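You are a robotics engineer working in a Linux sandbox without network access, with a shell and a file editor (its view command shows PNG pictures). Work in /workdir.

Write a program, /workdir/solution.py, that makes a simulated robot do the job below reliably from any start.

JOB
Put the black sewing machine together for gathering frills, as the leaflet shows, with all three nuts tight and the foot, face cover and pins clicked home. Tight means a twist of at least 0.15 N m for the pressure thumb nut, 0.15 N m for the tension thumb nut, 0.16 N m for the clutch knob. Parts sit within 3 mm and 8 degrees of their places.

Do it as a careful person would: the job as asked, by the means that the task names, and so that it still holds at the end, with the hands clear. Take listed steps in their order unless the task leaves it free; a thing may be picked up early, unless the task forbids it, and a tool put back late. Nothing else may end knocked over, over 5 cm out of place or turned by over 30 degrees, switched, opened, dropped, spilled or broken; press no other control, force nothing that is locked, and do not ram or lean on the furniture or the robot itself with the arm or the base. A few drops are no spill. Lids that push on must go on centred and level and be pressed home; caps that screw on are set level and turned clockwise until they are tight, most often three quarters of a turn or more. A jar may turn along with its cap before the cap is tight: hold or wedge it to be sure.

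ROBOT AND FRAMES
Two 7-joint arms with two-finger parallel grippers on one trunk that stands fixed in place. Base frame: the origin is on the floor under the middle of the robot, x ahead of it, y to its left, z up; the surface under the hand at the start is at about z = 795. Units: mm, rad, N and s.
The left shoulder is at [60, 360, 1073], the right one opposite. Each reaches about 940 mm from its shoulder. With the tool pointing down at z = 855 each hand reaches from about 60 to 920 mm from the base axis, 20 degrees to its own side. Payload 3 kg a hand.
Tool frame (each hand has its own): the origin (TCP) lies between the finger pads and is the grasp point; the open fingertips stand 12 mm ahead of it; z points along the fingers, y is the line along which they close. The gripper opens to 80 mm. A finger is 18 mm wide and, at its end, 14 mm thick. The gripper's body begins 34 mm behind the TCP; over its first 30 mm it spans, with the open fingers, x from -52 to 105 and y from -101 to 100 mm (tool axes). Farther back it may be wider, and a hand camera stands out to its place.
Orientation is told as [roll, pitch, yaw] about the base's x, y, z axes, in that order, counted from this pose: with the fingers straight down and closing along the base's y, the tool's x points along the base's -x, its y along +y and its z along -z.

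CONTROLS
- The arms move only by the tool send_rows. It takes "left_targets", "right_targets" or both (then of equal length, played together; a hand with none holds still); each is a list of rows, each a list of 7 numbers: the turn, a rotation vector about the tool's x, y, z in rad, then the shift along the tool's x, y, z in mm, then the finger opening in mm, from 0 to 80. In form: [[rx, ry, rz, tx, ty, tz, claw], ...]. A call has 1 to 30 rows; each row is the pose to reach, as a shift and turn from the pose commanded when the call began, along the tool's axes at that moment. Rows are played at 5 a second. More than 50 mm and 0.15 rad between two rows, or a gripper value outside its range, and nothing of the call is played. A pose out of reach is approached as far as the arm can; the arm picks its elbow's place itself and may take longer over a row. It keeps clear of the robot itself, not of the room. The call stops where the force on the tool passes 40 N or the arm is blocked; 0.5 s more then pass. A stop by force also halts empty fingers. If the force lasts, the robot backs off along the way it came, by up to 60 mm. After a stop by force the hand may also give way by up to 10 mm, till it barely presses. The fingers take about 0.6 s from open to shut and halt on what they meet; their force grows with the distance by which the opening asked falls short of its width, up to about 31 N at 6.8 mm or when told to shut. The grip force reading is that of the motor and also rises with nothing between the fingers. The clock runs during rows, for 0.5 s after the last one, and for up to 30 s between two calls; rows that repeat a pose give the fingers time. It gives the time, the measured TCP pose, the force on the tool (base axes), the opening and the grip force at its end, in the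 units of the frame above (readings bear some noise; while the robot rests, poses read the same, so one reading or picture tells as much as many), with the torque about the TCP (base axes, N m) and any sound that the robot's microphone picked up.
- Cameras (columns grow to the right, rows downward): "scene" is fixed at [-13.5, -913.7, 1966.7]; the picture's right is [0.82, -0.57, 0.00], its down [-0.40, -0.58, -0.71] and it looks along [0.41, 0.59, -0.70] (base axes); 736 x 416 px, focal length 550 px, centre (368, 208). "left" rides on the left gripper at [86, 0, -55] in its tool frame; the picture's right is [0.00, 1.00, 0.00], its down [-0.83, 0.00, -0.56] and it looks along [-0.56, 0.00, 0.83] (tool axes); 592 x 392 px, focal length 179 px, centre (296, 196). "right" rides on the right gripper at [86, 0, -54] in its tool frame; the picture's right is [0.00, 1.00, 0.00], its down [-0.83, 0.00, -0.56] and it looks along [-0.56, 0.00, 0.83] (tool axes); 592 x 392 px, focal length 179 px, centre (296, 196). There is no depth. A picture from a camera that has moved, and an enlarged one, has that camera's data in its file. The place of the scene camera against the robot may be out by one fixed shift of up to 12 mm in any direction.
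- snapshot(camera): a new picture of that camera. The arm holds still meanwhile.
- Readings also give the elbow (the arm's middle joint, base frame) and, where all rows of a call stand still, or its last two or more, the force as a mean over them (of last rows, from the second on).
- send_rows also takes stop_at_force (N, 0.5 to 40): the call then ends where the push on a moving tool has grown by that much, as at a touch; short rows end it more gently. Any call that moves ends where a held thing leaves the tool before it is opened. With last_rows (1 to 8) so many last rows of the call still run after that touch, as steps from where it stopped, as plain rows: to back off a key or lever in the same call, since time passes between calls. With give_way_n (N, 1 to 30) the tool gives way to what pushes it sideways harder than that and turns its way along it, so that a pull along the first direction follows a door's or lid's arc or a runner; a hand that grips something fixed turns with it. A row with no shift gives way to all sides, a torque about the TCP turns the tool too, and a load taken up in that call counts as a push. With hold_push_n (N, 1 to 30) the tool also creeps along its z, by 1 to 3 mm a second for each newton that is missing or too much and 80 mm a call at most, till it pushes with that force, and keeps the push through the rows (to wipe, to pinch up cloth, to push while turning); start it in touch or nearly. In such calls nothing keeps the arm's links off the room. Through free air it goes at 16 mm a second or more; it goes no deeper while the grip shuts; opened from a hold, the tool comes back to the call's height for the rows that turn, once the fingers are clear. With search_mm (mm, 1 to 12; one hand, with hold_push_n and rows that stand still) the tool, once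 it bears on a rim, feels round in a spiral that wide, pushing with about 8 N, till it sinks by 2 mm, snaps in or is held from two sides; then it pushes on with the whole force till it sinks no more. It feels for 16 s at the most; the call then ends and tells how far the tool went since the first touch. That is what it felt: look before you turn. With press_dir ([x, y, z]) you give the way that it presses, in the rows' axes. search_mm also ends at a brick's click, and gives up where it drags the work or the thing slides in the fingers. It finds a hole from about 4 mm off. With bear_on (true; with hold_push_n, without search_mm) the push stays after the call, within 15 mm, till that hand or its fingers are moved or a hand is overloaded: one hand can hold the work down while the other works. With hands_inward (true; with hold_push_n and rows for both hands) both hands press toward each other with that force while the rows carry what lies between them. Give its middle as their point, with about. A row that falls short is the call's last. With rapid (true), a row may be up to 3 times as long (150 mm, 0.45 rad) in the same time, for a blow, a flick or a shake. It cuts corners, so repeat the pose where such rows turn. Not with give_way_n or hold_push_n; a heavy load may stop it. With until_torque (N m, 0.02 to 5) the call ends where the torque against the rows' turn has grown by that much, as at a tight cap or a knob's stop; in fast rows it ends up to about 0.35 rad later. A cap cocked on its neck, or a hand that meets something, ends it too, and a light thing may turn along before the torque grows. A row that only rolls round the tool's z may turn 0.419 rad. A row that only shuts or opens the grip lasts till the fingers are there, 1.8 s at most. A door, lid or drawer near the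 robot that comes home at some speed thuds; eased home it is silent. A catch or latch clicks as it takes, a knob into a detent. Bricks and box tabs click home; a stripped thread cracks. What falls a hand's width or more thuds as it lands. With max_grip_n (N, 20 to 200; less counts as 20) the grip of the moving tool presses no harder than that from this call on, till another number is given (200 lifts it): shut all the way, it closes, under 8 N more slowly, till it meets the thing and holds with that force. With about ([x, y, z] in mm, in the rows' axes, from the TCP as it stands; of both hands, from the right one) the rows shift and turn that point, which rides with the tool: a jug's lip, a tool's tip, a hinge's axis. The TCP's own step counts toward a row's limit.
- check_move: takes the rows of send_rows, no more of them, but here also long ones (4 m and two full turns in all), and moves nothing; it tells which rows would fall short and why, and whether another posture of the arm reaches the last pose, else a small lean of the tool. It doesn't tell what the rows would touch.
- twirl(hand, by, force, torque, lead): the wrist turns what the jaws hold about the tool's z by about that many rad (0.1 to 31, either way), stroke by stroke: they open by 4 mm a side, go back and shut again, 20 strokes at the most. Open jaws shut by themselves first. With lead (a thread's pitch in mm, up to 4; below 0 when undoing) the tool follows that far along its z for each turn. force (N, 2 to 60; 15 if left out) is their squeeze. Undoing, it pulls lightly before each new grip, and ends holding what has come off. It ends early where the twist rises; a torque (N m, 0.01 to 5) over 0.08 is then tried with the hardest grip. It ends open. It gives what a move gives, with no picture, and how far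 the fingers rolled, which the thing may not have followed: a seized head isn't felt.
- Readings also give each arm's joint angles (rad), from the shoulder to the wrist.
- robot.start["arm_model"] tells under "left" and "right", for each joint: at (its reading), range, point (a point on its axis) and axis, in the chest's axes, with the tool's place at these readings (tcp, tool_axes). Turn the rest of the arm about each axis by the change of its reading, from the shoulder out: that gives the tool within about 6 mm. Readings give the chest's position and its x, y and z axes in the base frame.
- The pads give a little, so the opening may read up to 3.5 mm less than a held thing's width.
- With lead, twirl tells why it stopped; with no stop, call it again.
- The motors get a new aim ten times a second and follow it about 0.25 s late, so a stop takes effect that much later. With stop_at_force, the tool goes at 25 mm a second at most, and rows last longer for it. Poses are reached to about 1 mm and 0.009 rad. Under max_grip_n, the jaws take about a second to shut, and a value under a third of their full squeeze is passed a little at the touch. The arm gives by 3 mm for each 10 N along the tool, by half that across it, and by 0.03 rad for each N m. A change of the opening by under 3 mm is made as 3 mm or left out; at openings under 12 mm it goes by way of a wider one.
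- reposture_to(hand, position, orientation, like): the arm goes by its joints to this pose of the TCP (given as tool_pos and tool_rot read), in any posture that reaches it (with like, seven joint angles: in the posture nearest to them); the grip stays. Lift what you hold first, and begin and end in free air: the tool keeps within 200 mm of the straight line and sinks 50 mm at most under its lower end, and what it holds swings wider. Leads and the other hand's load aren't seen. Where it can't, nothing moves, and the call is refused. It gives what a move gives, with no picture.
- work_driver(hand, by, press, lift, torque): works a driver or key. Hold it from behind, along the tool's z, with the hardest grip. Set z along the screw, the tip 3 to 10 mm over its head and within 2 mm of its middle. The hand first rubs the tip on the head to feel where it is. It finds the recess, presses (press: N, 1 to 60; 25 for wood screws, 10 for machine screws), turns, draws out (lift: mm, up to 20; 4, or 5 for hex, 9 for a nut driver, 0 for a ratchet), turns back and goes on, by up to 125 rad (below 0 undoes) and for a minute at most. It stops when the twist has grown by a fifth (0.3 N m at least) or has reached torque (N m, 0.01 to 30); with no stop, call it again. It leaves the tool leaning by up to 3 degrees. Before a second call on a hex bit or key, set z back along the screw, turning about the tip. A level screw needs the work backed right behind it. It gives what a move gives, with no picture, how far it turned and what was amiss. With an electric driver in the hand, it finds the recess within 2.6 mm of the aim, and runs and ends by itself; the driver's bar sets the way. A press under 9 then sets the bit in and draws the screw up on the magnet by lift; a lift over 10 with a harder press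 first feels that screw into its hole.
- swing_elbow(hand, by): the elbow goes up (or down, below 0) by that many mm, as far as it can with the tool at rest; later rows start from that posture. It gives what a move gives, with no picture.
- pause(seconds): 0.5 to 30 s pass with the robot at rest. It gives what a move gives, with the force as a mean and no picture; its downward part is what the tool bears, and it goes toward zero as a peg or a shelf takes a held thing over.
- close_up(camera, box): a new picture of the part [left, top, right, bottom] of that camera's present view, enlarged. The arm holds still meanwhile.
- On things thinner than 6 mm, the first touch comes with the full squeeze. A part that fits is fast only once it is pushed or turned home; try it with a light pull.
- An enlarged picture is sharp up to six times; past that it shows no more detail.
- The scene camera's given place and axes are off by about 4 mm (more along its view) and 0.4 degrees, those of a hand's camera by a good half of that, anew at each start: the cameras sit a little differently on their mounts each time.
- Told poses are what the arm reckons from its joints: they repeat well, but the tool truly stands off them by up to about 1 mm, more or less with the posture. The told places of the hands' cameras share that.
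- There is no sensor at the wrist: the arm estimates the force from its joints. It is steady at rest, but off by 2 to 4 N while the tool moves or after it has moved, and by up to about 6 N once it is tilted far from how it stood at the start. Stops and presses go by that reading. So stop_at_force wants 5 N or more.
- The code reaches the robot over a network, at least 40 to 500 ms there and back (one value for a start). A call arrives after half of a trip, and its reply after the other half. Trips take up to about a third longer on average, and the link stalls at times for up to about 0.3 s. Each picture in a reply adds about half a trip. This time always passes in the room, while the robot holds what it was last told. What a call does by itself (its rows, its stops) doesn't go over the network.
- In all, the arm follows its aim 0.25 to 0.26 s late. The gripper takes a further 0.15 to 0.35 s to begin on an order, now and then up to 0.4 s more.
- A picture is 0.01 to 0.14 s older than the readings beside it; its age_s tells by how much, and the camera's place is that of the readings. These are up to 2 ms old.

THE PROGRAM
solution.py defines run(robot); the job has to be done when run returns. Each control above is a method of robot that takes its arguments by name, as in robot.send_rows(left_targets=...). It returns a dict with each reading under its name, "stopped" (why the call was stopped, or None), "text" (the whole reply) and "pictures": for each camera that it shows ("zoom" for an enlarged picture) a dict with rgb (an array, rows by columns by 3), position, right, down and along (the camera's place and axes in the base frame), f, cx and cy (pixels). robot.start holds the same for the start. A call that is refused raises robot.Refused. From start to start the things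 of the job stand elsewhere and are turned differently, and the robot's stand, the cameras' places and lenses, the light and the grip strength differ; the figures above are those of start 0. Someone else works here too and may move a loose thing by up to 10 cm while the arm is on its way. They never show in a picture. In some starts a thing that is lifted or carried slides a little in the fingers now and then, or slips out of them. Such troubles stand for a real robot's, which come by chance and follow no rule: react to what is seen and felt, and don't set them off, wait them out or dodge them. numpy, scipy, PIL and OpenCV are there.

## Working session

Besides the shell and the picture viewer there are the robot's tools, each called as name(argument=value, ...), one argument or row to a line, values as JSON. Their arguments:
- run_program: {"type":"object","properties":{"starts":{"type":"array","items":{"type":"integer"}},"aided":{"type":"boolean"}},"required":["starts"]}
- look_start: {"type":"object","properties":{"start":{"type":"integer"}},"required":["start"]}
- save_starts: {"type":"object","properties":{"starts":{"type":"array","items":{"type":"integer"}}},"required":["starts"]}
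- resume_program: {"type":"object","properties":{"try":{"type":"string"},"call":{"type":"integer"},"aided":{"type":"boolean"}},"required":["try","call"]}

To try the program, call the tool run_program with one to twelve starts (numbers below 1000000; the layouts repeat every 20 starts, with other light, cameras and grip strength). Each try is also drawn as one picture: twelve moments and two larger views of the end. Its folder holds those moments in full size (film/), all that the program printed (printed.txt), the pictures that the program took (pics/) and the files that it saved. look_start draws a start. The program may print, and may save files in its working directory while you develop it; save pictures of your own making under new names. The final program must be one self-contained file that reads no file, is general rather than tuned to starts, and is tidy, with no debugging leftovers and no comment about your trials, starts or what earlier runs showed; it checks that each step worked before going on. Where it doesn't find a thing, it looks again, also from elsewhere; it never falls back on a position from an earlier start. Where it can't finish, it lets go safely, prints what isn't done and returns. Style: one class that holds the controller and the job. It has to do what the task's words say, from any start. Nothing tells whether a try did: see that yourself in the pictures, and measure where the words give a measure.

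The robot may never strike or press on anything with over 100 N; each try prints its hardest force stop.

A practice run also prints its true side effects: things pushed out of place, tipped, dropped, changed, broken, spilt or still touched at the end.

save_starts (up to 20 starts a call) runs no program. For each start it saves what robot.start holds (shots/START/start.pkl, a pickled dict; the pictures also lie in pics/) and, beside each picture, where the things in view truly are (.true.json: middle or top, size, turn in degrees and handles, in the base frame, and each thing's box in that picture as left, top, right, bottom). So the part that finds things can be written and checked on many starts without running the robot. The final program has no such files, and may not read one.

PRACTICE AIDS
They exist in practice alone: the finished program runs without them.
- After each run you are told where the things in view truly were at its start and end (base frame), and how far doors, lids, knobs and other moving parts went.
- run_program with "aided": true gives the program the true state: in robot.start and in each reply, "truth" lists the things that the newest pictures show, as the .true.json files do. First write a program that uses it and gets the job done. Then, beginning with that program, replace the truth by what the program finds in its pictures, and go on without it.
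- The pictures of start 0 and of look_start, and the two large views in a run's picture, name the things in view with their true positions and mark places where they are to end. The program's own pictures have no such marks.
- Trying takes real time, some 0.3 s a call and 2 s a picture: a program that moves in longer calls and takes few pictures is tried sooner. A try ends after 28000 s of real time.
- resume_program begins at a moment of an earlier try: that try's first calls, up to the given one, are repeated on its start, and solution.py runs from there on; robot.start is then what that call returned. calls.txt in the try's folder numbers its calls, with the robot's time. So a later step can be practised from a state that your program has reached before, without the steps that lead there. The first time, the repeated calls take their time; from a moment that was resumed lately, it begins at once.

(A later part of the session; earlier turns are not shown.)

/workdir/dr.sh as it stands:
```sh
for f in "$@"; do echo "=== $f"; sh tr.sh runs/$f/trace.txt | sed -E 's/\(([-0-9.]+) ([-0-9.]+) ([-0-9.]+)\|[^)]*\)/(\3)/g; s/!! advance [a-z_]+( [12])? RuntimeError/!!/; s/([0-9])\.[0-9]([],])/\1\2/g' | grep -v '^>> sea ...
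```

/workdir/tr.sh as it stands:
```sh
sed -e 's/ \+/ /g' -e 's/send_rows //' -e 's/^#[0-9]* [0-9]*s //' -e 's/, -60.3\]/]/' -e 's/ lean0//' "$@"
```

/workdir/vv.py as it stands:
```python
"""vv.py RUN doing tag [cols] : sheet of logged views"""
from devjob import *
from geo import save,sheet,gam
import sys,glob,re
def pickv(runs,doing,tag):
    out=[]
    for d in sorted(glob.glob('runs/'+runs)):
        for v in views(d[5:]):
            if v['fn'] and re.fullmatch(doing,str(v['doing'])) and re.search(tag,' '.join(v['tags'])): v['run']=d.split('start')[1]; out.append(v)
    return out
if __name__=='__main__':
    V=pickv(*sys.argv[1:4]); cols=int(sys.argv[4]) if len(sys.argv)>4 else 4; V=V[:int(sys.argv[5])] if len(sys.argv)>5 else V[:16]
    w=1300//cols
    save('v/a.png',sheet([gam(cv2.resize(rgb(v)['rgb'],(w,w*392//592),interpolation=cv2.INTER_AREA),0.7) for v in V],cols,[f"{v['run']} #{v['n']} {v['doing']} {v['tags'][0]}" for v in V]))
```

run_program(
  starts=[241,243,246,249,252,253,254,256,258,259],
)

```text
start 241: the program ran to its end; ended at 2250 s after 874 calls; force stops 0; side effects: none; picture: runs/028_start241/film.png
truly, at the start (base frame, mm): bobbin case middle [651.0, 410.0, 745.0], turned 163.0 degrees; wound bobbin middle [532.0, 616.0, 746.0], turned 83.0 degrees; bobbin cover plate middle [421.0, 395.0, 747.0], turned 164.0 degrees; long spring middle [350.0, 384.0, 749.0], turned -145.0 degrees; tension disc middle [520.0, 510.0, 758.0], turned -90.0 degrees; tension disc middle [520.0, 455.0, 758.0], turned -90.0 degrees; short spring middle [367.0, -128.0, 746.0], turned -159.0 degrees; spoked hand wheel middle [341.0, -241.0, 754.0], turned -98.0 degrees; clutch washer middle [520.0, 400.0, 758.0], turned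 -90.0 degrees; spool felt middle [580.0, 510.0, 758.0], turned -90.0 degrees; cotton reel middle [462.0, -141.0, 761.0], turned 115.0 degrees; spool felt middle [580.0, 455.0, 758.0], turned -90.0 degrees; cotton reel middle [468.0, -386.0, 761.0], turned 90.0 degrees; gathering foot middle [292.0, 235.0, 756.0], turned -109.0 degrees; face cover middle [354.0, 523.0, 751.0], turned 124.0 degrees; pressure thumb nut middle [340.0, 116.0, 748.0], turned 26.0 degrees
truly, at the end (base frame, mm): bobbin case middle [490.0, 259.0, 783.0], turned -152.0 degrees; wound bobbin middle [490.0, 258.0, 788.0], turned 97.0 degrees; bobbin cover plate middle [490.0, 259.0, 803.0], turned -90.0 degrees; long spring middle [491.0, 195.0, 1013.0], turned 150.0 degrees; tension disc middle [457.0, 193.0, 917.0], turned -90.0 degrees; tension disc middle [453.0, 193.0, 917.0], turned -90.0 degrees; short spring middle [445.0, 193.0, 917.0], turned -90.0 degrees; spoked hand wheel middle [490.0, -79.0, 946.0], turned 0.0 degrees; clutch washer middle [490.0, -95.0, 945.0], turned 0.0 degrees; spool felt middle [490.0, 37.0, 997.0], turned -150.0 degrees; cotton reel middle [491.0, 104.0, 1020.0], turned 10.0 degrees; spool felt middle [491.0, 104.0, 997.0], turned 180.0 degrees; cotton reel middle [491.0, 37.0, 1020.0], turned 90.0 degrees; gathering foot middle [482.0, 199.0, 819.0], turned -90.0 degrees; face cover middle [490.0, 224.0, 933.0], turned 0.0 degrees; pressure thumb nut middle [490.0, 195.0, 1031.0], turned -179.0 degrees
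plate - the fingers did not get it
The machine is put together.

start 243: the program ran to its end; ended at 2313 s after 946 calls; force stops 0; side effects: none; picture: runs/028_start243/film.png
truly, at the start (base frame, mm): bobbin case middle [640.0, 398.0, 745.0], turned 59.0 degrees; wound bobbin middle [789.0, 7.0, 746.0], turned 90.0 degrees; bobbin cover plate middle [491.0, 225.0, 747.0], turned 97.0 degrees; long spring middle [446.0, -93.0, 749.0], turned -61.0 degrees; tension disc middle [758.0, 330.0, 758.0], turned -106.0 degrees; tension disc middle [743.0, 277.0, 758.0], turned -106.0 degrees; short spring middle [520.0, -325.0, 746.0], turned 92.0 degrees; spoked hand wheel middle [514.0, -523.0, 754.0], turned -104.0 degrees; clutch washer middle [727.0, 224.0, 758.0], turned -106.0 degrees; spool felt middle [816.0, 313.0, 758.0], turned -106.0 degrees; cotton reel middle [826.0, -105.0, 761.0], turned -154.0 degrees; spool felt middle [800.0, 260.0, 758.0], turned -106.0 degrees; cotton reel middle [666.0, -501.0, 761.0], turned -28.0 degrees; gathering foot middle [461.0, 41.0, 756.0], turned -118.0 degrees; face cover middle [562.0, 398.0, 751.0], turned 81.0 degrees; pressure thumb nut middle [463.0, 150.0, 748.0], turned 141.0 degrees
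truly, at the end (base frame, mm): bobbin case middle [639.0, 59.0, 783.0], turned 82.0 degrees; wound bobbin middle [638.0, 59.0, 788.0], turned 104.0 degrees; bobbin cover plate middle [640.0, 59.0, 803.0], turned 90.0 degrees; long spring middle [640.0, -6.0, 1013.0], turned -90.0 degrees; tension disc middle [603.0, -7.0, 917.0], turned -90.0 degrees; tension disc middle [607.0, -7.0, 917.0], turned 90.0 degrees; short spring middle [595.0, -7.0, 917.0], turned 90.0 degrees; spoked hand wheel middle [640.0, -279.0, 945.0], turned 0.0 degrees; clutch washer middle [640.0, -295.0, 945.0], turned 0.0 degrees; spool felt middle [815.0, 313.0, 758.0], turned -106.0 degrees; cotton reel middle [440.0, -190.0, 761.0], turned 101.0 degrees; spool felt middle [800.0, 260.0, 758.0], turned -106.0 degrees; cotton reel middle [666.0, -501.0, 761.0], turned -28.0 degrees; gathering foot middle [632.0, -1.0, 819.0], turned -90.0 degrees; face cover middle [640.0, 24.0, 933.0], turned 1.0 degrees; pressure thumb nut middle [640.0, -5.0, 1031.0], turned -144.0 degrees
pin 1 - it slipped out of the fingers
pin 1 - no arm can take it to its seat
pin 1 - no arm can take it to its seat
pin 1 - the fingers did not get it
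Giving up: the pin 1 was not found
Not done: pin 1, pin 2, felt 1, felt 2, reel 1, reel 2

start 246: the program ran to its end; ended at 1956 s after 787 calls; force stops 0; side effects: none; picture: runs/028_start246/film.png
truly, at the start (base frame, mm): bobbin case middle [479.0, 269.0, 745.0], turned -168.0 degrees; wound bobbin middle [314.0, 139.0, 746.0], turned -87.0 degrees; bobbin cover plate middle [363.0, 469.0, 747.0], turned -169.0 degrees; long spring middle [399.0, 103.0, 749.0], turned -152.0 degrees; tension disc middle [695.0, 385.0, 758.0], turned -108.0 degrees; tension disc middle [678.0, 333.0, 758.0], turned -108.0 degrees; short spring middle [392.0, -113.0, 746.0], turned -163.0 degrees; spoked hand wheel middle [495.0, -460.0, 754.0], turned 80.0 degrees; clutch washer middle [662.0, 281.0, 758.0], turned -108.0 degrees; spool felt middle [752.0, 367.0, 758.0], turned -108.0 degrees; cotton reel middle [654.0, -417.0, 761.0], turned -32.0 degrees; spool felt middle [736.0, 314.0, 758.0], turned -108.0 degrees; cotton reel middle [462.0, -268.0, 761.0], turned -54.0 degrees; gathering foot middle [398.0, 218.0, 756.0], turned -114.0 degrees; face cover middle [499.0, 393.0, 751.0], turned 84.0 degrees; pressure thumb nut middle [402.0, -30.0, 748.0], turned 113.0 degrees
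truly, at the end (base frame, mm): bobbin case middle [539.0, 159.0, 783.0], turned 113.0 degrees; bobbin cover plate middle [541.0, 159.0, 803.0], turned -90.0 degrees; long spring middle [540.0, 96.0, 1013.0], turned -152.0 degrees; tension disc middle [507.0, 93.0, 917.0], turned -90.0 degrees; tension disc middle [503.0, 93.0, 917.0], turned 90.0 degrees; spoked hand wheel middle [540.0, -179.0, 945.0], turned 180.0 degrees; clutch washer middle [540.0, -195.0, 945.0], turned 0.0 degrees; spool felt middle [539.0, 5.0, 997.0], turned 161.0 degrees; cotton reel middle [540.0, 4.0, 1020.0], turned -32.0 degrees; spool felt middle [540.0, -63.0, 997.0], turned 13.0 degrees; cotton reel middle [541.0, -62.0, 1020.0], turned -85.0 degrees; gathering foot middle [532.0, 99.0, 819.0], turned -90.0 degrees; face cover middle [540.0, 124.0, 933.0], turned 180.0 degrees; pressure thumb nut middle [540.0, 95.0, 1031.0], turned -83.0 degrees; tension thumb nut middle [483.0, 93.0, 918.0], turned 90.0 degrees; clutch knob middle [540.0, -206.0, 946.0], turned 0.0 degrees
reel 1 - this is the lighter reel
The machine is put together.

start 249: the program ran to its end; ended at 1919 s after 785 calls; force stops 0; side effects: none; picture: runs/028_start249/film.png
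truly, at the start (base frame, mm): bobbin case middle [376.0, 264.0, 745.0], turned -99.0 degrees; wound bobbin middle [728.0, 71.0, 746.0], turned 159.0 degrees; bobbin cover plate middle [236.0, 24.0, 747.0], turned -53.0 degrees; long spring middle [309.0, -224.0, 749.0], turned 147.0 degrees; tension disc middle [525.0, 393.0, 758.0], turned -102.0 degrees; tension disc middle [514.0, 340.0, 758.0], turned -102.0 degrees; short spring middle [304.0, 110.0, 746.0], turned -13.0 degrees; spoked hand wheel middle [350.0, -505.0, 754.0], turned -163.0 degrees; clutch washer middle [502.0, 286.0, 758.0], turned -102.0 degrees; spool felt middle [584.0, 381.0, 758.0], turned -102.0 degrees; cotton reel middle [344.0, -304.0, 761.0], turned 128.0 degrees; spool felt middle [572.0, 327.0, 758.0], turned -102.0 degrees; cotton reel middle [487.0, -319.0, 761.0], turned 170.0 degrees; gathering foot middle [261.0, 153.0, 756.0], turned -114.0 degrees; face cover middle [365.0, 490.0, 751.0], turned -168.0 degrees; tension thumb nut middle [650.0, -163.0, 746.0], turned 57.0 degrees
truly, at the end (base frame, mm): bobbin case middle [440.0, 109.0, 783.0], turned -101.0 degrees; wound bobbin middle [440.0, 109.0, 788.0], turned 69.0 degrees; bobbin cover plate middle [440.0, 109.0, 803.0], turned 91.0 degrees; long spring middle [439.0, 45.0, 1013.0], turned 88.0 degrees; tension disc middle [407.0, 43.0, 917.0], turned -90.0 degrees; tension disc middle [403.0, 43.0, 917.0], turned 90.0 degrees; spoked hand wheel middle [440.0, -229.0, 945.0], turned 0.0 degrees; clutch washer middle [440.0, -245.0, 945.0], turned 180.0 degrees; spool felt middle [440.0, -112.0, 997.0], turned -132.0 degrees; cotton reel middle [439.0, -46.0, 1020.0], turned 127.0 degrees; spool felt middle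 [440.0, -46.0, 997.0], turned 166.0 degrees; cotton reel middle [440.0, -112.0, 1020.0], turned 80.0 degrees; gathering foot middle [432.0, 49.0, 819.0], turned -90.0 degrees; face cover middle [440.0, 74.0, 933.0], turned 0.0 degrees; pressure thumb nut middle [440.0, 45.0, 1031.0], turned 111.0 degrees; tension thumb nut middle [383.0, 43.0, 918.0], turned 90.0 degrees
long_spring - the left hand met something
long_spring - the left hand met something
reel 1 - the left arm has no free way there
The machine is put together.

start 252: the program ran to its end; ended at 1741 s after 845 calls; force stops 0; side effects: none; picture: runs/028_start252/film.png
truly, at the start (base frame, mm): bobbin case middle [363.0, 361.0, 745.0], turned -100.0 degrees; wound bobbin middle [459.0, 365.0, 746.0], turned -156.0 degrees; bobbin cover plate middle [247.0, 242.0, 747.0], turned -84.0 degrees; long spring middle [595.0, -68.0, 749.0], turned -14.0 degrees; tension disc middle [554.0, 251.0, 758.0], turned -68.0 degrees; tension disc middle [575.0, 200.0, 758.0], turned -68.0 degrees; short spring middle [461.0, -277.0, 746.0], turned 126.0 degrees; spoked hand wheel middle [278.0, -383.0, 754.0], turned 57.0 degrees; clutch washer middle [595.0, 148.0, 758.0], turned -68.0 degrees; spool felt middle [610.0, 273.0, 758.0], turned -68.0 degrees; cotton reel middle [403.0, -256.0, 761.0], turned -91.0 degrees; spool felt middle [630.0, 222.0, 758.0], turned -68.0 degrees; cotton reel middle [430.0, -463.0, 761.0], turned 115.0 degrees; gathering foot middle [250.0, 42.0, 756.0], turned -112.0 degrees; face cover middle [362.0, 224.0, 751.0], turned 9.0 degrees; pressure thumb nut middle [414.0, -304.0, 748.0], turned -114.0 degrees
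truly, at the end (base frame, mm): bobbin case middle [439.0, 109.0, 783.0], turned -85.0 degrees; wound bobbin middle [440.0, 110.0, 788.0], turned -69.0 degrees; bobbin cover plate middle [441.0, 109.0, 803.0], turned 90.0 degrees; long spring middle [638.0, -90.0, 747.0], turned 117.0 degrees; tension disc middle [403.0, 43.0, 917.0], turned -90.0 degrees; tension disc middle [407.0, 43.0, 917.0], turned 90.0 degrees; short spring middle [395.0, 43.0, 917.0], turned 90.0 degrees; spoked hand wheel middle [278.0, -383.0, 754.0], turned 57.0 degrees; clutch washer middle [595.0, 148.0, 758.0], turned -68.0 degrees; spool felt middle [610.0, 273.0, 758.0], turned -68.0 degrees; cotton reel middle [665.0, 10.0, 761.0], turned -106.0 degrees; spool felt middle [630.0, 222.0, 758.0], turned -68.0 degrees; cotton reel middle [430.0, -463.0, 761.0], turned 115.0 degrees; gathering foot middle [432.0, 49.0, 819.0], turned -90.0 degrees; face cover middle [440.0, 74.0, 933.0], turned 0.0 degrees; pressure thumb nut middle [414.0, -304.0, 748.0], turned -114.0 degrees
plate - it is not where it was
plate - it slipped out of the fingers
long_spring - it is not where it was
long_spring - it is not quite where it seemed to be
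long_spring - it is not where it was
long_spring - it is not quite where it seemed to be
long_spring - it is not where it was
long_spring - it has been moved
long_spring - it is not quite where it seemed to be
long_spring - it has been moved
long_spring - it has been moved
long_spring - it is not quite where it seemed to be
long_spring - it is not quite where it seemed to be
long_spring - it has been moved
long_spring - it is not quite where it seemed to be
long_spring - it has been moved
long_spring - it is not quite where it seemed to be
long_spring - it has been moved
long_spring - it has been moved
long_spring - it has been moved
long_spring - it has been moved
long_spring - it is not where it was
long_spring - it is not quite where it seemed to be
long_spring - it has been moved
Giving up: the long_spring could not be fitted
Not done: long_spring, pressure_nut, wheel, washer, knob, pin 1, pin 2, felt 1, felt 2, reel 1, reel 2

start 253: the program ran to its end; ended at 2010 s after 874 calls; force stops 0; side effects: none; picture: runs/028_start253/film.png
truly, at the start (base frame, mm): bobbin case middle [341.0, 619.0, 745.0], turned 38.0 degrees; wound bobbin middle [270.0, 511.0, 746.0], turned 5.0 degrees; bobbin cover plate middle [403.0, 444.0, 747.0], turned 156.0 degrees; long spring middle [673.0, 190.0, 749.0], turned -70.0 degrees; tension disc middle [608.0, 443.0, 758.0], turned -71.0 degrees; tension disc middle [626.0, 391.0, 758.0], turned -71.0 degrees; short spring middle [269.0, 7.0, 746.0], turned -140.0 degrees; spoked hand wheel middle [416.0, -288.0, 754.0], turned 127.0 degrees; clutch washer middle [644.0, 339.0, 758.0], turned -71.0 degrees; spool felt middle [665.0, 462.0, 758.0], turned -71.0 degrees; cotton reel middle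 [557.0, -314.0, 761.0], turned -60.0 degrees; spool felt middle [683.0, 410.0, 758.0], turned -71.0 degrees; cotton reel middle [583.0, -403.0, 761.0], turned -1.0 degrees; gathering foot middle [345.0, 291.0, 756.0], turned -103.0 degrees; face cover middle [497.0, 634.0, 751.0], turned -28.0 degrees; pressure thumb nut middle [334.0, 208.0, 748.0], turned 115.0 degrees
truly, at the end (base frame, mm): bobbin case middle [491.0, 259.0, 783.0], turned -98.0 degrees; wound bobbin middle [491.0, 259.0, 788.0], turned 65.0 degrees; bobbin cover plate middle [489.0, 259.0, 803.0], turned -90.0 degrees; long spring middle [490.0, 195.0, 1013.0], turned 81.0 degrees; tension disc middle [457.0, 193.0, 917.0], turned -90.0 degrees; tension disc middle [453.0, 193.0, 917.0], turned -90.0 degrees; short spring middle [445.0, 193.0, 917.0], turned -90.0 degrees; spoked hand wheel middle [490.0, -79.0, 946.0], turned 0.0 degrees; clutch washer middle [490.0, -95.0, 945.0], turned 180.0 degrees; spool felt middle [490.0, 104.0, 997.0], turned -162.0 degrees; cotton reel middle [490.0, 104.0, 1020.0], turned -59.0 degrees; spool felt middle [489.0, 37.0, 997.0], turned 168.0 degrees; cotton reel middle [490.0, 37.0, 1020.0], turned -1.0 degrees; gathering foot middle [482.0, 199.0, 819.0], turned -90.0 degrees; face cover middle [490.0, 224.0, 933.0], turned 0.0 degrees; pressure thumb nut middle [490.0, 195.0, 1031.0], turned 98.0 degrees
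The machine is put together.

start 254: the program ran to its end; ended at 2350 s after 981 calls; force stops 0; side effects: none; picture: runs/028_start254/film.png
truly, at the start (base frame, mm): bobbin case middle [405.0, 260.0, 745.0], turned -63.0 degrees; wound bobbin middle [449.0, 431.0, 746.0], turned 90.0 degrees; bobbin cover plate middle [292.0, 271.0, 747.0], turned -93.0 degrees; long spring middle [626.0, -88.0, 749.0], turned 162.0 degrees; tension disc middle [526.0, 433.0, 758.0], turned -88.0 degrees; tension disc middle [528.0, 378.0, 758.0], turned -88.0 degrees; short spring middle [344.0, 70.0, 746.0], turned 64.0 degrees; spoked hand wheel middle [348.0, -418.0, 754.0], turned -99.0 degrees; clutch washer middle [530.0, 323.0, 758.0], turned -88.0 degrees; spool felt middle [586.0, 435.0, 758.0], turned -88.0 degrees; cotton reel middle [664.0, -163.0, 761.0], turned 56.0 degrees; spool felt middle [588.0, 380.0, 758.0], turned -88.0 degrees; cotton reel middle [546.0, -487.0, 761.0], turned -9.0 degrees; gathering foot middle [349.0, 130.0, 756.0], turned -82.0 degrees; face cover middle [322.0, 387.0, 751.0], turned -142.0 degrees; pressure thumb nut middle [688.0, 14.0, 748.0], turned -167.0 degrees
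truly, at the end (base frame, mm): bobbin case middle [491.0, 159.0, 783.0], turned -93.0 degrees; wound bobbin middle [491.0, 160.0, 788.0], turned 33.0 degrees; bobbin cover plate middle [490.0, 159.0, 803.0], turned 90.0 degrees; long spring middle [491.0, 95.0, 1013.0], turned -32.0 degrees; tension disc middle [457.0, 93.0, 917.0], turned 90.0 degrees; tension disc middle [453.0, 93.0, 917.0], turned -90.0 degrees; short spring middle [445.0, 93.0, 917.0], turned -90.0 degrees; spoked hand wheel middle [490.0, -179.0, 945.0], turned -180.0 degrees; clutch washer middle [490.0, -195.0, 945.0], turned 0.0 degrees; spool felt middle [489.0, -63.0, 997.0], turned 32.0 degrees; cotton reel middle [490.0, 4.0, 1020.0], turned 55.0 degrees; spool felt middle [490.0, 4.0, 997.0], turned -179.0 degrees; cotton reel middle [491.0, -62.0, 1020.0], turned -9.0 degrees; gathering foot middle [482.0, 98.0, 819.0], turned -90.0 degrees; face cover middle [490.0, 124.0, 933.0], turned 0.0 degrees; pressure thumb nut middle [490.0, 95.0, 1031.0], turned -4.0 degrees
plate - it does not go in
disc 2 - it slipped out of the fingers
short_spring - it slipped out of the fingers
knob - it slipped out of the fingers
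reel 1 - this is the lighter reel
The machine is put together.

start 256: the program ran to its end; ended at 2791 s after 1143 calls; force stops 1, the hardest at 40 N; side effects: none; picture: runs/028_start256/film.png
truly, at the start (base frame, mm): bobbin case middle [554.0, 428.0, 745.0], turned 84.0 degrees; wound bobbin middle [456.0, 427.0, 746.0], turned 99.0 degrees; bobbin cover plate middle [475.0, 292.0, 747.0], turned -93.0 degrees; long spring middle [475.0, 26.0, 749.0], turned -54.0 degrees; tension disc middle [719.0, 473.0, 758.0], turned -115.0 degrees; tension disc middle [696.0, 423.0, 758.0], turned -115.0 degrees; short spring middle [424.0, 228.0, 746.0], turned 151.0 degrees; spoked hand wheel middle [523.0, -390.0, 754.0], turned -41.0 degrees; clutch washer middle [673.0, 373.0, 758.0], turned -115.0 degrees; spool felt middle [773.0, 449.0, 758.0], turned -115.0 degrees; cotton reel middle [681.0, -293.0, 761.0], turned -170.0 degrees; spool felt middle [750.0, 399.0, 758.0], turned -115.0 degrees; cotton reel middle [494.0, -166.0, 761.0], turned 152.0 degrees; gathering foot middle [495.0, 168.0, 756.0], turned -75.0 degrees; face cover middle [571.0, 539.0, 751.0], turned 102.0 degrees; pressure thumb nut middle [550.0, 346.0, 748.0], turned 117.0 degrees
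truly, at the end (base frame, mm): bobbin case middle [639.0, 209.0, 783.0], turned -77.0 degrees; wound bobbin middle [640.0, 210.0, 788.0], turned 101.0 degrees; bobbin cover plate middle [640.0, 205.0, 805.0], turned -90.0 degrees; long spring middle [640.0, 145.0, 1013.0], turned -54.0 degrees; tension disc middle [607.0, 143.0, 917.0], turned -90.0 degrees; spoked hand wheel middle [640.0, -129.0, 945.0], turned 180.0 degrees; clutch washer middle [640.0, -145.0, 945.0], turned -180.0 degrees; spool felt middle [639.0, -13.0, 997.0], turned 32.0 degrees; cotton reel middle [639.0, 53.0, 1020.0], turned -170.0 degrees; spool felt middle [640.0, 54.0, 997.0], turned -175.0 degrees; cotton reel middle [640.0, -13.0, 1020.0], turned 122.0 degrees; gathering foot middle [632.0, 149.0, 819.0], turned -90.0 degrees; face cover middle [640.0, 174.0, 933.0], turned 1.0 degrees; pressure thumb nut middle [640.0, 145.0, 1031.0], turned 160.0 degrees; tension thumb nut middle [583.0, 143.0, 918.0], turned 90.0 degrees; clutch knob middle [640.0, -157.0, 946.0], turned -180.0 degrees
cover - it is not where it was
pin 2 - it slipped out of the fingers
pin 2 - it is not where it was
pin 2 - it is not where it was
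pin 2 - it is not where it was
pin 2 - it is not where it was
pin 2 - it is not where it was
pin 2 - it is not where it was
pin 2 - it is not where it was
pin 2 - it is not where it was
pin 2 - it is not where it was
pin 2 - it is not where it was
pin 2 - it is not where it was
pin 2 - it is not where it was
reel 1 - this is the lighter reel
The machine is put together.

start 258: the program ran to its end; ended at 1912 s after 796 calls; force stops 1, the hardest at 40 N; side effects: none; picture: runs/028_start258/film.png
truly, at the start (base frame, mm): bobbin case middle [504.0, 458.0, 745.0], turned -88.0 degrees; wound bobbin middle [420.0, 380.0, 746.0], turned 116.0 degrees; bobbin cover plate middle [516.0, 290.0, 747.0], turned 99.0 degrees; long spring middle [828.0, 18.0, 749.0], turned 66.0 degrees; tension disc middle [626.0, 354.0, 758.0], turned -88.0 degrees; tension disc middle [628.0, 299.0, 758.0], turned -88.0 degrees; short spring middle [525.0, -97.0, 746.0], turned 50.0 degrees; spoked hand wheel middle [529.0, -452.0, 754.0], turned -8.0 degrees; clutch washer middle [630.0, 244.0, 758.0], turned -88.0 degrees; spool felt middle [686.0, 357.0, 758.0], turned -88.0 degrees; cotton reel middle [459.0, -269.0, 761.0], turned 146.0 degrees; spool felt middle [688.0, 302.0, 758.0], turned -88.0 degrees; cotton reel middle [705.0, -462.0, 761.0], turned 79.0 degrees; gathering foot middle [499.0, 52.0, 756.0], turned -92.0 degrees; face cover middle [659.0, 471.0, 751.0], turned -173.0 degrees; pressure thumb nut middle [623.0, -292.0, 748.0], turned -95.0 degrees
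truly, at the end (base frame, mm): bobbin case middle [640.0, 110.0, 783.0], turned -86.0 degrees; wound bobbin middle [641.0, 110.0, 788.0], turned -153.0 degrees; bobbin cover plate middle [639.0, 109.0, 803.0], turned 90.0 degrees; tension disc middle [603.0, 43.0, 917.0], turned -90.0 degrees; tension disc middle [607.0, 43.0, 917.0], turned 90.0 degrees; short spring middle [595.0, 43.0, 917.0], turned 90.0 degrees; spoked hand wheel middle [640.0, -229.0, 946.0], turned 0.0 degrees; clutch washer middle [640.0, -245.0, 945.0], turned 0.0 degrees; spool felt middle [640.0, -47.0, 997.0], turned -178.0 degrees; cotton reel middle [640.0, -47.0, 1020.0], turned 146.0 degrees; spool felt middle [640.0, -112.0, 997.0], turned -178.0 degrees; cotton reel middle [639.0, -114.0, 1020.0], turned 80.0 degrees; gathering foot middle [632.0, 49.0, 819.0], turned -90.0 degrees; face cover middle [640.0, 74.0, 933.0], turned 1.0 degrees; pressure thumb nut middle [640.0, 45.0, 1031.0], turned -110.0 degrees; tension thumb nut middle [583.0, 43.0, 918.0], turned 90.0 degrees
reel 1 - the left arm was stopped on its way
The machine is put together.

start 259: the program ran to its end; ended at 1773 s after 805 calls; force stops 0; side effects: none; picture: runs/028_start259/film.png
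truly, at the start (base frame, mm): bobbin case middle [884.0, 402.0, 745.0], turned -133.0 degrees; wound bobbin middle [585.0, 420.0, 746.0], turned -82.0 degrees; bobbin cover plate middle [451.0, 290.0, 747.0], turned -99.0 degrees; long spring middle [506.0, 398.0, 749.0], turned 155.0 degrees; tension disc middle [658.0, 477.0, 758.0], turned -83.0 degrees; tension disc middle [665.0, 422.0, 758.0], turned -83.0 degrees; short spring middle [480.0, 177.0, 746.0], turned 169.0 degrees; spoked hand wheel middle [561.0, -293.0, 754.0], turned 142.0 degrees; clutch washer middle [672.0, 368.0, 758.0], turned -83.0 degrees; spool felt middle [717.0, 485.0, 758.0], turned -83.0 degrees; cotton reel middle [836.0, 21.0, 761.0], turned -34.0 degrees; spool felt middle [724.0, 430.0, 758.0], turned -83.0 degrees; cotton reel middle [502.0, -84.0, 761.0], turned 19.0 degrees; gathering foot middle [430.0, 112.0, 756.0], turned -57.0 degrees; face cover middle [479.0, 509.0, 751.0], turned -93.0 degrees; pressure thumb nut middle [804.0, -172.0, 748.0], turned -126.0 degrees
truly, at the end (base frame, mm): bobbin case middle [640.0, 209.0, 783.0], turned 34.0 degrees; bobbin cover plate middle [641.0, 208.0, 803.0], turned -90.0 degrees; long spring middle [640.0, 145.0, 1013.0], turned 155.0 degrees; tension disc middle [603.0, 143.0, 917.0], turned -90.0 degrees; tension disc middle [607.0, 143.0, 917.0], turned 90.0 degrees; spoked hand wheel middle [640.0, -129.0, 945.0], turned -180.0 degrees; clutch washer middle [640.0, -145.0, 945.0], turned 0.0 degrees; spool felt middle [640.0, -13.0, 997.0], turned -144.0 degrees; cotton reel middle [641.0, 54.0, 1020.0], turned 162.0 degrees; spool felt middle [640.0, 54.0, 997.0], turned -172.0 degrees; cotton reel middle [640.0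, -13.0, 1020.0], turned 19.0 degrees; gathering foot middle [632.0, 149.0, 819.0], turned -90.0 degrees; face cover middle [640.0, 174.0, 933.0], turned -122.0 degrees; pressure thumb nut middle [640.0, 145.0, 1031.0], turned 67.0 degrees; tension thumb nut middle [583.0, 143.0, 918.0], turned -90.0 degrees; clutch knob middle [640.0, -157.0, 946.0], turned 180.0 degrees
reel 1 - this is the lighter reel
The machine is put together.
```

```bash
cd /workdir; grep -h "fit plate\|doubted plate\|seen_seated plate" runs/028_*/trace.txt | cut -c1-330; sh dr.sh 028_start256 | sed -n '/pick plate/,/pick foot/p'; sh dr.sh 028_start256 | sed -n '/pick pin 2/,/pick felt 1/p';  sh dr.sh 028_start243 | sed -n '/pick pin 1/,$p'; sh dr.sh 028_start252 | sed -n '/pick long_spring/,$p' | head -40
```

```text
#199 358s    fit plate l stop(0.9 -0.1 3.7|-0 1 1) S3(-0.8 2.0 0.0|2 -0 1) stop(-0.8 2.0 -0.1|1 -0 2) free(0.2 -0.5 26.9|1 1 0)
#228 455s    fit plate l free(1.0 0.3 -0.3|-0 1 4) free(0.1 0.5 25.8|-0 1 -3)
#181 346s    fit plate l stop(0.4 -0.2 -0.6|-1 2 1) free(0.2 0.7 26.2|-2 0 1)
#161 291s    fit plate l stop(0.9 -0.9 1.7|1 2 -0) S3(0.5 -2.1 -0.5|0 2 1) free(0.6 -2.1 -0.5|-2 2 6) free(0.2 -1.6 26.4|1 1 -2)
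#256 441s    fit plate l stop(0.3 0.5 3.3|1 2 -1) S3(1.4 0.2 -1.2|0 2 -0) free(1.4 0.2 -1.3|-0 3 5) free(0.6 0.8 26.7|-1 2 -2)
#188 334s    fit plate l stop(1.1 0.8 3.8|0 1 2) S3(-0.5 0.3 -0.4|2 -1 2) free(-0.4 0.5 -0.4|-1 -0 9) free(-0.5 -0.0 26.5|-0 -0 1)
#185 380s    fit plate r stop(-0.7 0.9 6.9|2 1 2) S3(-0.2 2.6 5.2|1 0 2) stop(-0.2 2.6 5.2|2 1 1) S5(-0.3 1.6 4.8|1 1 2) stop(-0.3 1.6 4.8|1 2 1) stop(-0.2 1.1 5.0|0 1 1) S3(-0.0 2.3 4.7|-2 -1 1) stop(0.1 2.3 4.7|-1 -0 0) stop(0.3 2.5 7.0|-1 0 1) S3(-0.4 2.2 4.4|1 -0 2) stop(-0.4 2.2 4.3|1 0 1) stop(-1.7 0.6 8.5|1 2 3) S3(-1.4 2
#235 481s    fit plate l stop(0.6 -1.0 3.8|-1 -1 1) S3(-0.4 0.8 0.8|-2 1 -0) stop(-0.6 0.7 0.5|-2 1 0) free(0.0 -1.4 27.0|-4 -2 1)
#163 297s >> seen_seated plate False
#163 297s >> doubted plate UNDONE
#163 297s    fit plate l stop(0.6 -0.9 1.1|-0 1 1) free(-0.2 -0.7 25.9|-0 1 -1)
#182 324s >> seen_seated plate False
#182 324s >> doubted plate UNDONE
#182 324s    fit plate l stop(1.1 -0.1 1.0|0 -0 2) free(0.6 -0.2 25.2|-1 1 -1)
#202 352s >> seen_seated plate False
#202 352s >> doubted plate UNDONE
#202 352s    fit plate l free(0.6 0.0 1.1|-1 0 7) free(-0.4 -1.1 24.4|1 -0 0)
#222 379s >> seen_seated plate False
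#222 379s    fit plate l stop(0.4 -0.5 0.1|1 2 1) free(0.1 -1.0 25.7|2 1 0)
#148 293s    fit plate l stop(0.7 -0.1 1.4|2 -0 3) S3(0.0 1.0 -0.9|0 -0 3) free(0.1 1.0 -0.8|-1 0 7) free(0.4 0.4 26.2|1 0 2)
#189 316s    fit plate l free(0.2 -0.1 -0.2|-1 0 8) free(-0.4 -0.4 26.4|0 2 2)
pick plate l lean15 [-165, 220] [0.75 0.3 17d] [0.79 0.9 49d] o 7.4
>> seen_seated plate False
>> doubted plate UNDONE
fit plate l stop(1.1) free(25.9)
pick plate l lean15 [0, 137, -4] [0.49 1.0 37d] [0.44 0.3 49d] o 7.4
>> seen_seated plate False
>> doubted plate UNDONE
fit plate l stop(1.0) free(25.2)
pick plate l lean15 [0, 137, -4] [0.46 0.8 37d] [0.40 0.2 49d] o 7.4
>> seen_seated plate False
>> doubted plate UNDONE
fit plate l free(1.1) free(24.4)
pick plate l lean15 [0, 137, -4] [0.39 1.0 37d] [0.40 0.2 49d] o 7.4
>> seen_seated plate False
fit plate l stop(0.1) free(25.7)
pick foot l lean15 [-136, 99] [0.83 0.7 23d] [0.81 0.1 46d] o 13.3
pick pin 2 l [76, 253, -51] [0.64 0.5 0d] o 4.7
!! it slipped out of the fingers
>> found lying pin [231, 71] 0.73 
>> drag pin 2 l [231, 71] [-52. 91. 0.] False [0.81 1.2 8d]
!! it is not where it was
>> found lying pin [231, 71] 0.73 
>> drag pin 2 l [231, 71] [-52. 91. 0.] False [0.88 0.3 0d]
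!! it is not where it was
>> found lying pin [230, 72] 0.73 
>> drag pin 2 l [230, 72] [-52. 91. 0.] False [0.88 0.7 0d]
!! it is not where it was
>> found lying pin [228, 73] 0.73 
>> drag pin 2 l [228, 73] [-52. 91. 0.] False [0.88 0.7 0d]
!! it is not where it was
>> found lying pin [226, 77] 0.73 
>> drag pin 2 l [226, 77] [-37. 65. 0.] False [0.88 0.6 0d]
!! it is not where it was
>> found lying pin [223, 81] 0.74 
>> drag pin 2 l [223, 81] [-52. 91. 0.] False [0.89 0.5 0d]
!! it is not where it was
>> found lying pin [217, 91] 0.74 
>> drag pin 2 l [217, 91] [-52. 91. 0.] False [0.88 0.8 0d]
!! it is not where it was
>> found lying pin [213, 98] 0.74 
>> drag pin 2 l [213, 98] [-65. 38. 0.] False [0.93 0.8 23d]
!! it is not where it was
>> found lying pin [211, 98] 0.74 
>> drag pin 2 l [211, 98] [-52. 91. 0.] False [0.88 0.4 0d]
!! it is not where it was
>> found lying pin [201, 113] 0.74 
>> drag pin 2 l [201, 113] [ 0. 75. 0.] False [0.88 1.3 0d]
!! it is not where it was
>> found lying pin [200, 124] 0.74 
>> drag pin 2 l [200, 124] [ 0. 75. 0.] False [0.88 0.4 0d]
!! it is not where it was
>> found lying pin [201, 136] 0.74 
>> drag pin 2 l [201, 136] [ 0. 45. 0.] [211, 155, -60] [0.88 0.7 0d] [0.67 28.0 0d]
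>> left the force on the tool passed its limit at 40 N (th [202, 164, -41]
>> drag pin 2 l [211, 155] [ 0. 75. 0.] False [0.84 12.9 0d]
!! it is not where it was
>> found lying pin [202, 157] 0.74 
pick pin 2 l lean90 [202, 157] [0.78 1.2 10d] o 4.7
put pin 2 [-174, -59] [0.91 0.4 7d]
pick pin 2 l lean90 [-174, -59] [0.92 0.4 8d] o 4.7
fit pin 2 l stop(11.5) S3(5.9)snap P(-17.3) free(33.9)
pick felt 1 l [110, 327, -44] [0.92 0.3 0d] [0.79 0.3 39d] o 27.7
pick pin 1 l [149, 296, -51] [0.63 1.6 0d] o 5.3
!! it slipped out of the fingers
>> found lying pin [125, 115] 0.54 
!! no arm can take it to its seat
>> found lying pin [125, 116] 0.51 
!! no arm can take it to its seat
>> found pin [147, 295, -51] 0.63 
pick pin 1 l [147, 295, -51] [0.97 0.9 0d] o 19.0
!! the fingers did not get it
!! advance pin 1 LookupError the pin 1 was not found
>> end 14 wall 2823 cpu 347
pick long_spring r lean15 [154, -37] o 27.9
!! it is not where it was
>> found lying long_spring [130, -186] 0.56 
pick long_spring r lean92 [130, -186] [0.65 0.6 0d] [0.70 0.7 24d] o 12.6
put long_spring [196, -63] [0.68 4.3 0d]
pick long_spring r lean54 [196, -63] [0.51 1.8 18d] [0.80 11.0 54d] o 26.7
!! it is not quite where it seemed to be
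pick long_spring r lean42 [200, -61, -51] o 26.7
!! it is not where it was
>> found lying long_spring [196, -62] 0.57 
pick long_spring r lean54 [196, -62] [0.53 2.2 18d] [0.84 11.5 54d] o 26.7
!! it is not quite where it seemed to be
pick long_spring r lean42 [201, -61, -51] o 26.7
!! it is not where it was
>> found lying long_spring [195, -65] 0.57 
pick long_spring r lean42 [195, -65] [0.60 6.7 32d] o 26.7
!! it has been moved
pick long_spring r lean42 [195, -72] [0.49 1.0 32d] [0.73 8.6 62d] o 26.7
!! it is not quite where it seemed to be
pick long_spring r lean42 [186, -74] [0.51 24.5 32d] o 26.7
!! it has been moved
pick long_spring r lean42 [187, -50] [0.55 14.3 32d] o 26.7
!! it has been moved
>> right the arm was blocked; the commanded pose is now the [195, -68, -1]
pick long_spring r lean54 [189, -64] [0.74 7.0 19d] [0.76 10.3 51d] o 26.7
!! it is not quite where it seemed to be
pick long_spring r lean42 [197, -66, -52] [0.49 2.9 32d] [0.60 10.0 63d] o 26.7
!! it is not quite where it seemed to be
pick long_spring r lean54 [202, -60, -52] [0.65 8.1 19d] o 26.7
!! it has been moved
pick long_spring r lean54 [195, -65, -52] [0.67 0.6 19d] [0.68 5.2 54d] o 26.7
!! it is not quite where it seemed to be
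pick long_spring r lean73 [196, -62, -57] [0.70 1.8 18d] [0.72 1.6 53d] o 18.6
put long_spring [196, -58] [0.72 4.2 18d]
pick long_spring r lean73 [196, -58] [0.77 0.9 18d] [0.56 3.0 53d] o 18.9
put long_spring [199, -61] [0.72 1.1 19d]
pick long_spring r lean73 [199, -61] [0.77 0.8 18d] [0.62 2.2 53d] o 18.9
put long_spring [197, -59] [0.74 3.1 19d]
pick long_spring r lean42 [197, -59] [0.60 8.8 33d] o 27.9
!! it has been moved
```

```bash
cd /workdir; python vv.py 028_start256 plate '^(sight|seen)' 4 16
```

```text
(no output)
```

View /workdir/v/a.png

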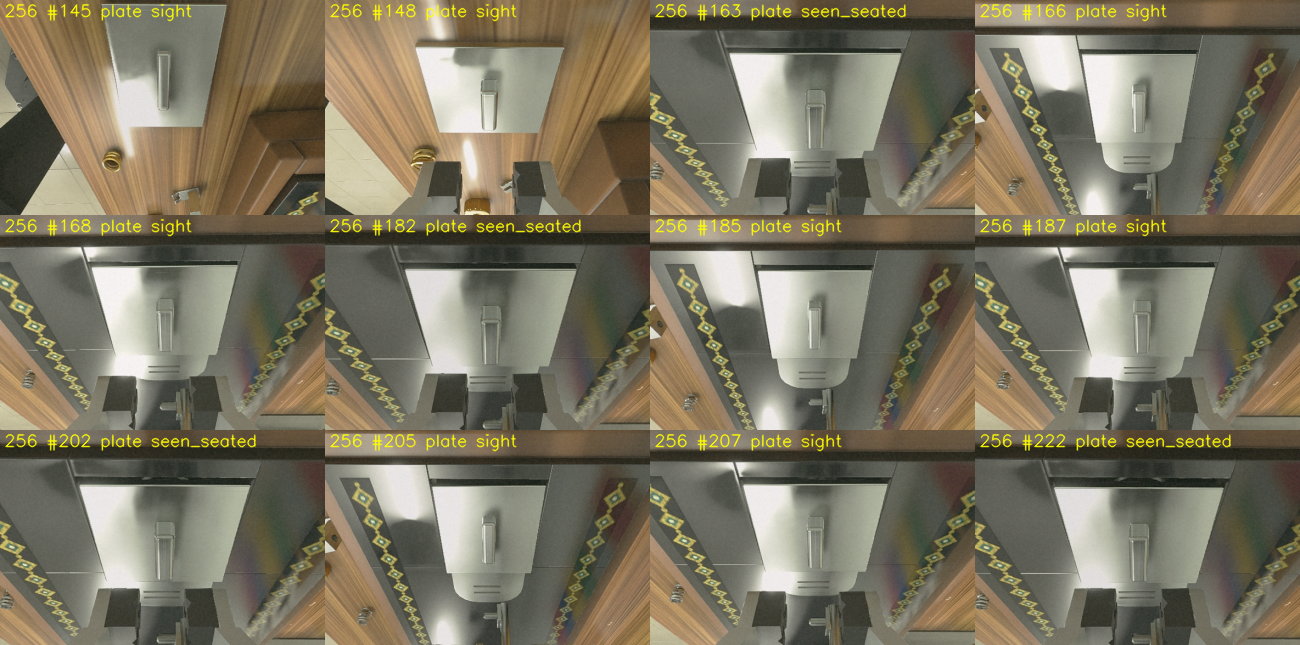

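```bash
cd /workdir; grep -n "search pin" runs/028_start243/trace.txt runs/028_start256/trace.txt | head -2;grep -n "search pin" runs/028_start256/trace.txt | head -1; sh dr.sh 028_start252 | sed -n '1,/pick long_spring/p' | grep -v '^fit'| cut -c1-110; grep -n "long_spring" runs/028_start252/trace.txt | head -5 | cut -c1-80; python vv.py 028_start252 long_spring '^sight' 5 25; cp v/a.png v/b.png; python vv.py 028_start243 'pin 1' '^examine' 3 6
```

```text
runs/028_start243/trace.txt:46:#687 1708s >> search pin 1 [105.4, 125.9, 144.9]
runs/028_start243/trace.txt:49:#701 1742s >> search pin 1 [105.4, 125.9, 144.9]
58:#726 1729s >> search pin 2 [41.8, -11.0, 218.6]
=== 028_start252
survey [439. -29.4 800] missing [] low {}
make_room reel 1
pick reel 1 r lean30 [-37, -226] [0.80 1.2 42d] [0.62 0.2 55d] o 30.0
put reel 1 [224, 40] [0.92 0.9 28d]
pick case l lean20 [-76, 389] [0.81 0.7 19d] [0.81 0.4 54d] o 29.7
pick bobbin l lean15 [19, 392] [0.77 0.6 17d] [0.81 0.3 50d] o 18.0
pick plate r lean15 [-193, 270] [0.77 1.5 17d] o 21.0
!! it is not where it was
>> found plate [-168, 349] 0.9 
pick plate r lean15 [-168, 349] [0.77 2.2 17d] [0.52 0.8 50d] o 7.5
!! it slipped out of the fingers
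>> found plate [186, -46] 0.86 
pick plate r lean18 [186, -46] [0.81 2.0 1d] [0.51 0.5 27d] o 7.2
put plate [-98, 388] [0.71 2.3 1d]
pick plate l lean15 [-98, 388] [0.86 0.7 20d] [0.75 1.2 50d] o 7.5
pick foot r lean18 [-182, 67] [0.79 1.9 16d] [0.57 0.5 46d] o 13.5
put foot [-77, 117, 0] [0.72 3.3 30d]
pick foot l lean60 [-77, 117, 0] o 13.2
pick cover l [-78, 251] [0.81 1.1 1d] [0.82 0.3 38d] o 17.1
pick disc 1 l [134, 228, -44] [0.88 0.4 0d] [0.81 1.1 41d] o 25.8
pick disc 2 l [114, 279, -44] [0.89 0.6 0d] [0.78 1.0 41d] o 25.8
pick short_spring r lean15 [20, -247] [0.60 1.4 38d] [0.49 1.8 51d] o 15.0
put short_spring [-173, -36] [0.78 2.1 8d]
pick short_spring l [-173, -36] [0.84 0.6 7d] [0.71 0.8 40d] o 15.9
pick tension_nut l [-149, -125] [0.64 0.0 25d] [0.59 0.5 40d] o 26.1
pick long_spring r lean15 [154, -37] o 27.9
37:#522 1016s pick long_spring r lean15 [154.9, -37.5, -60.3] o 27.9
38:#522 1016s !! advance long_spring RuntimeError it is not where it was
39:#522 1016s >> search long_spring [154.9, -37.5, -60.3]
40:#541 1057s >> found lying long_spring [130.8, -186.2, -60.3] 0.56 
41:#556 1101s pick long_spring r lean92 [130.8, -186.2, -60.3] [0.65 0.6 0d] [0.
```

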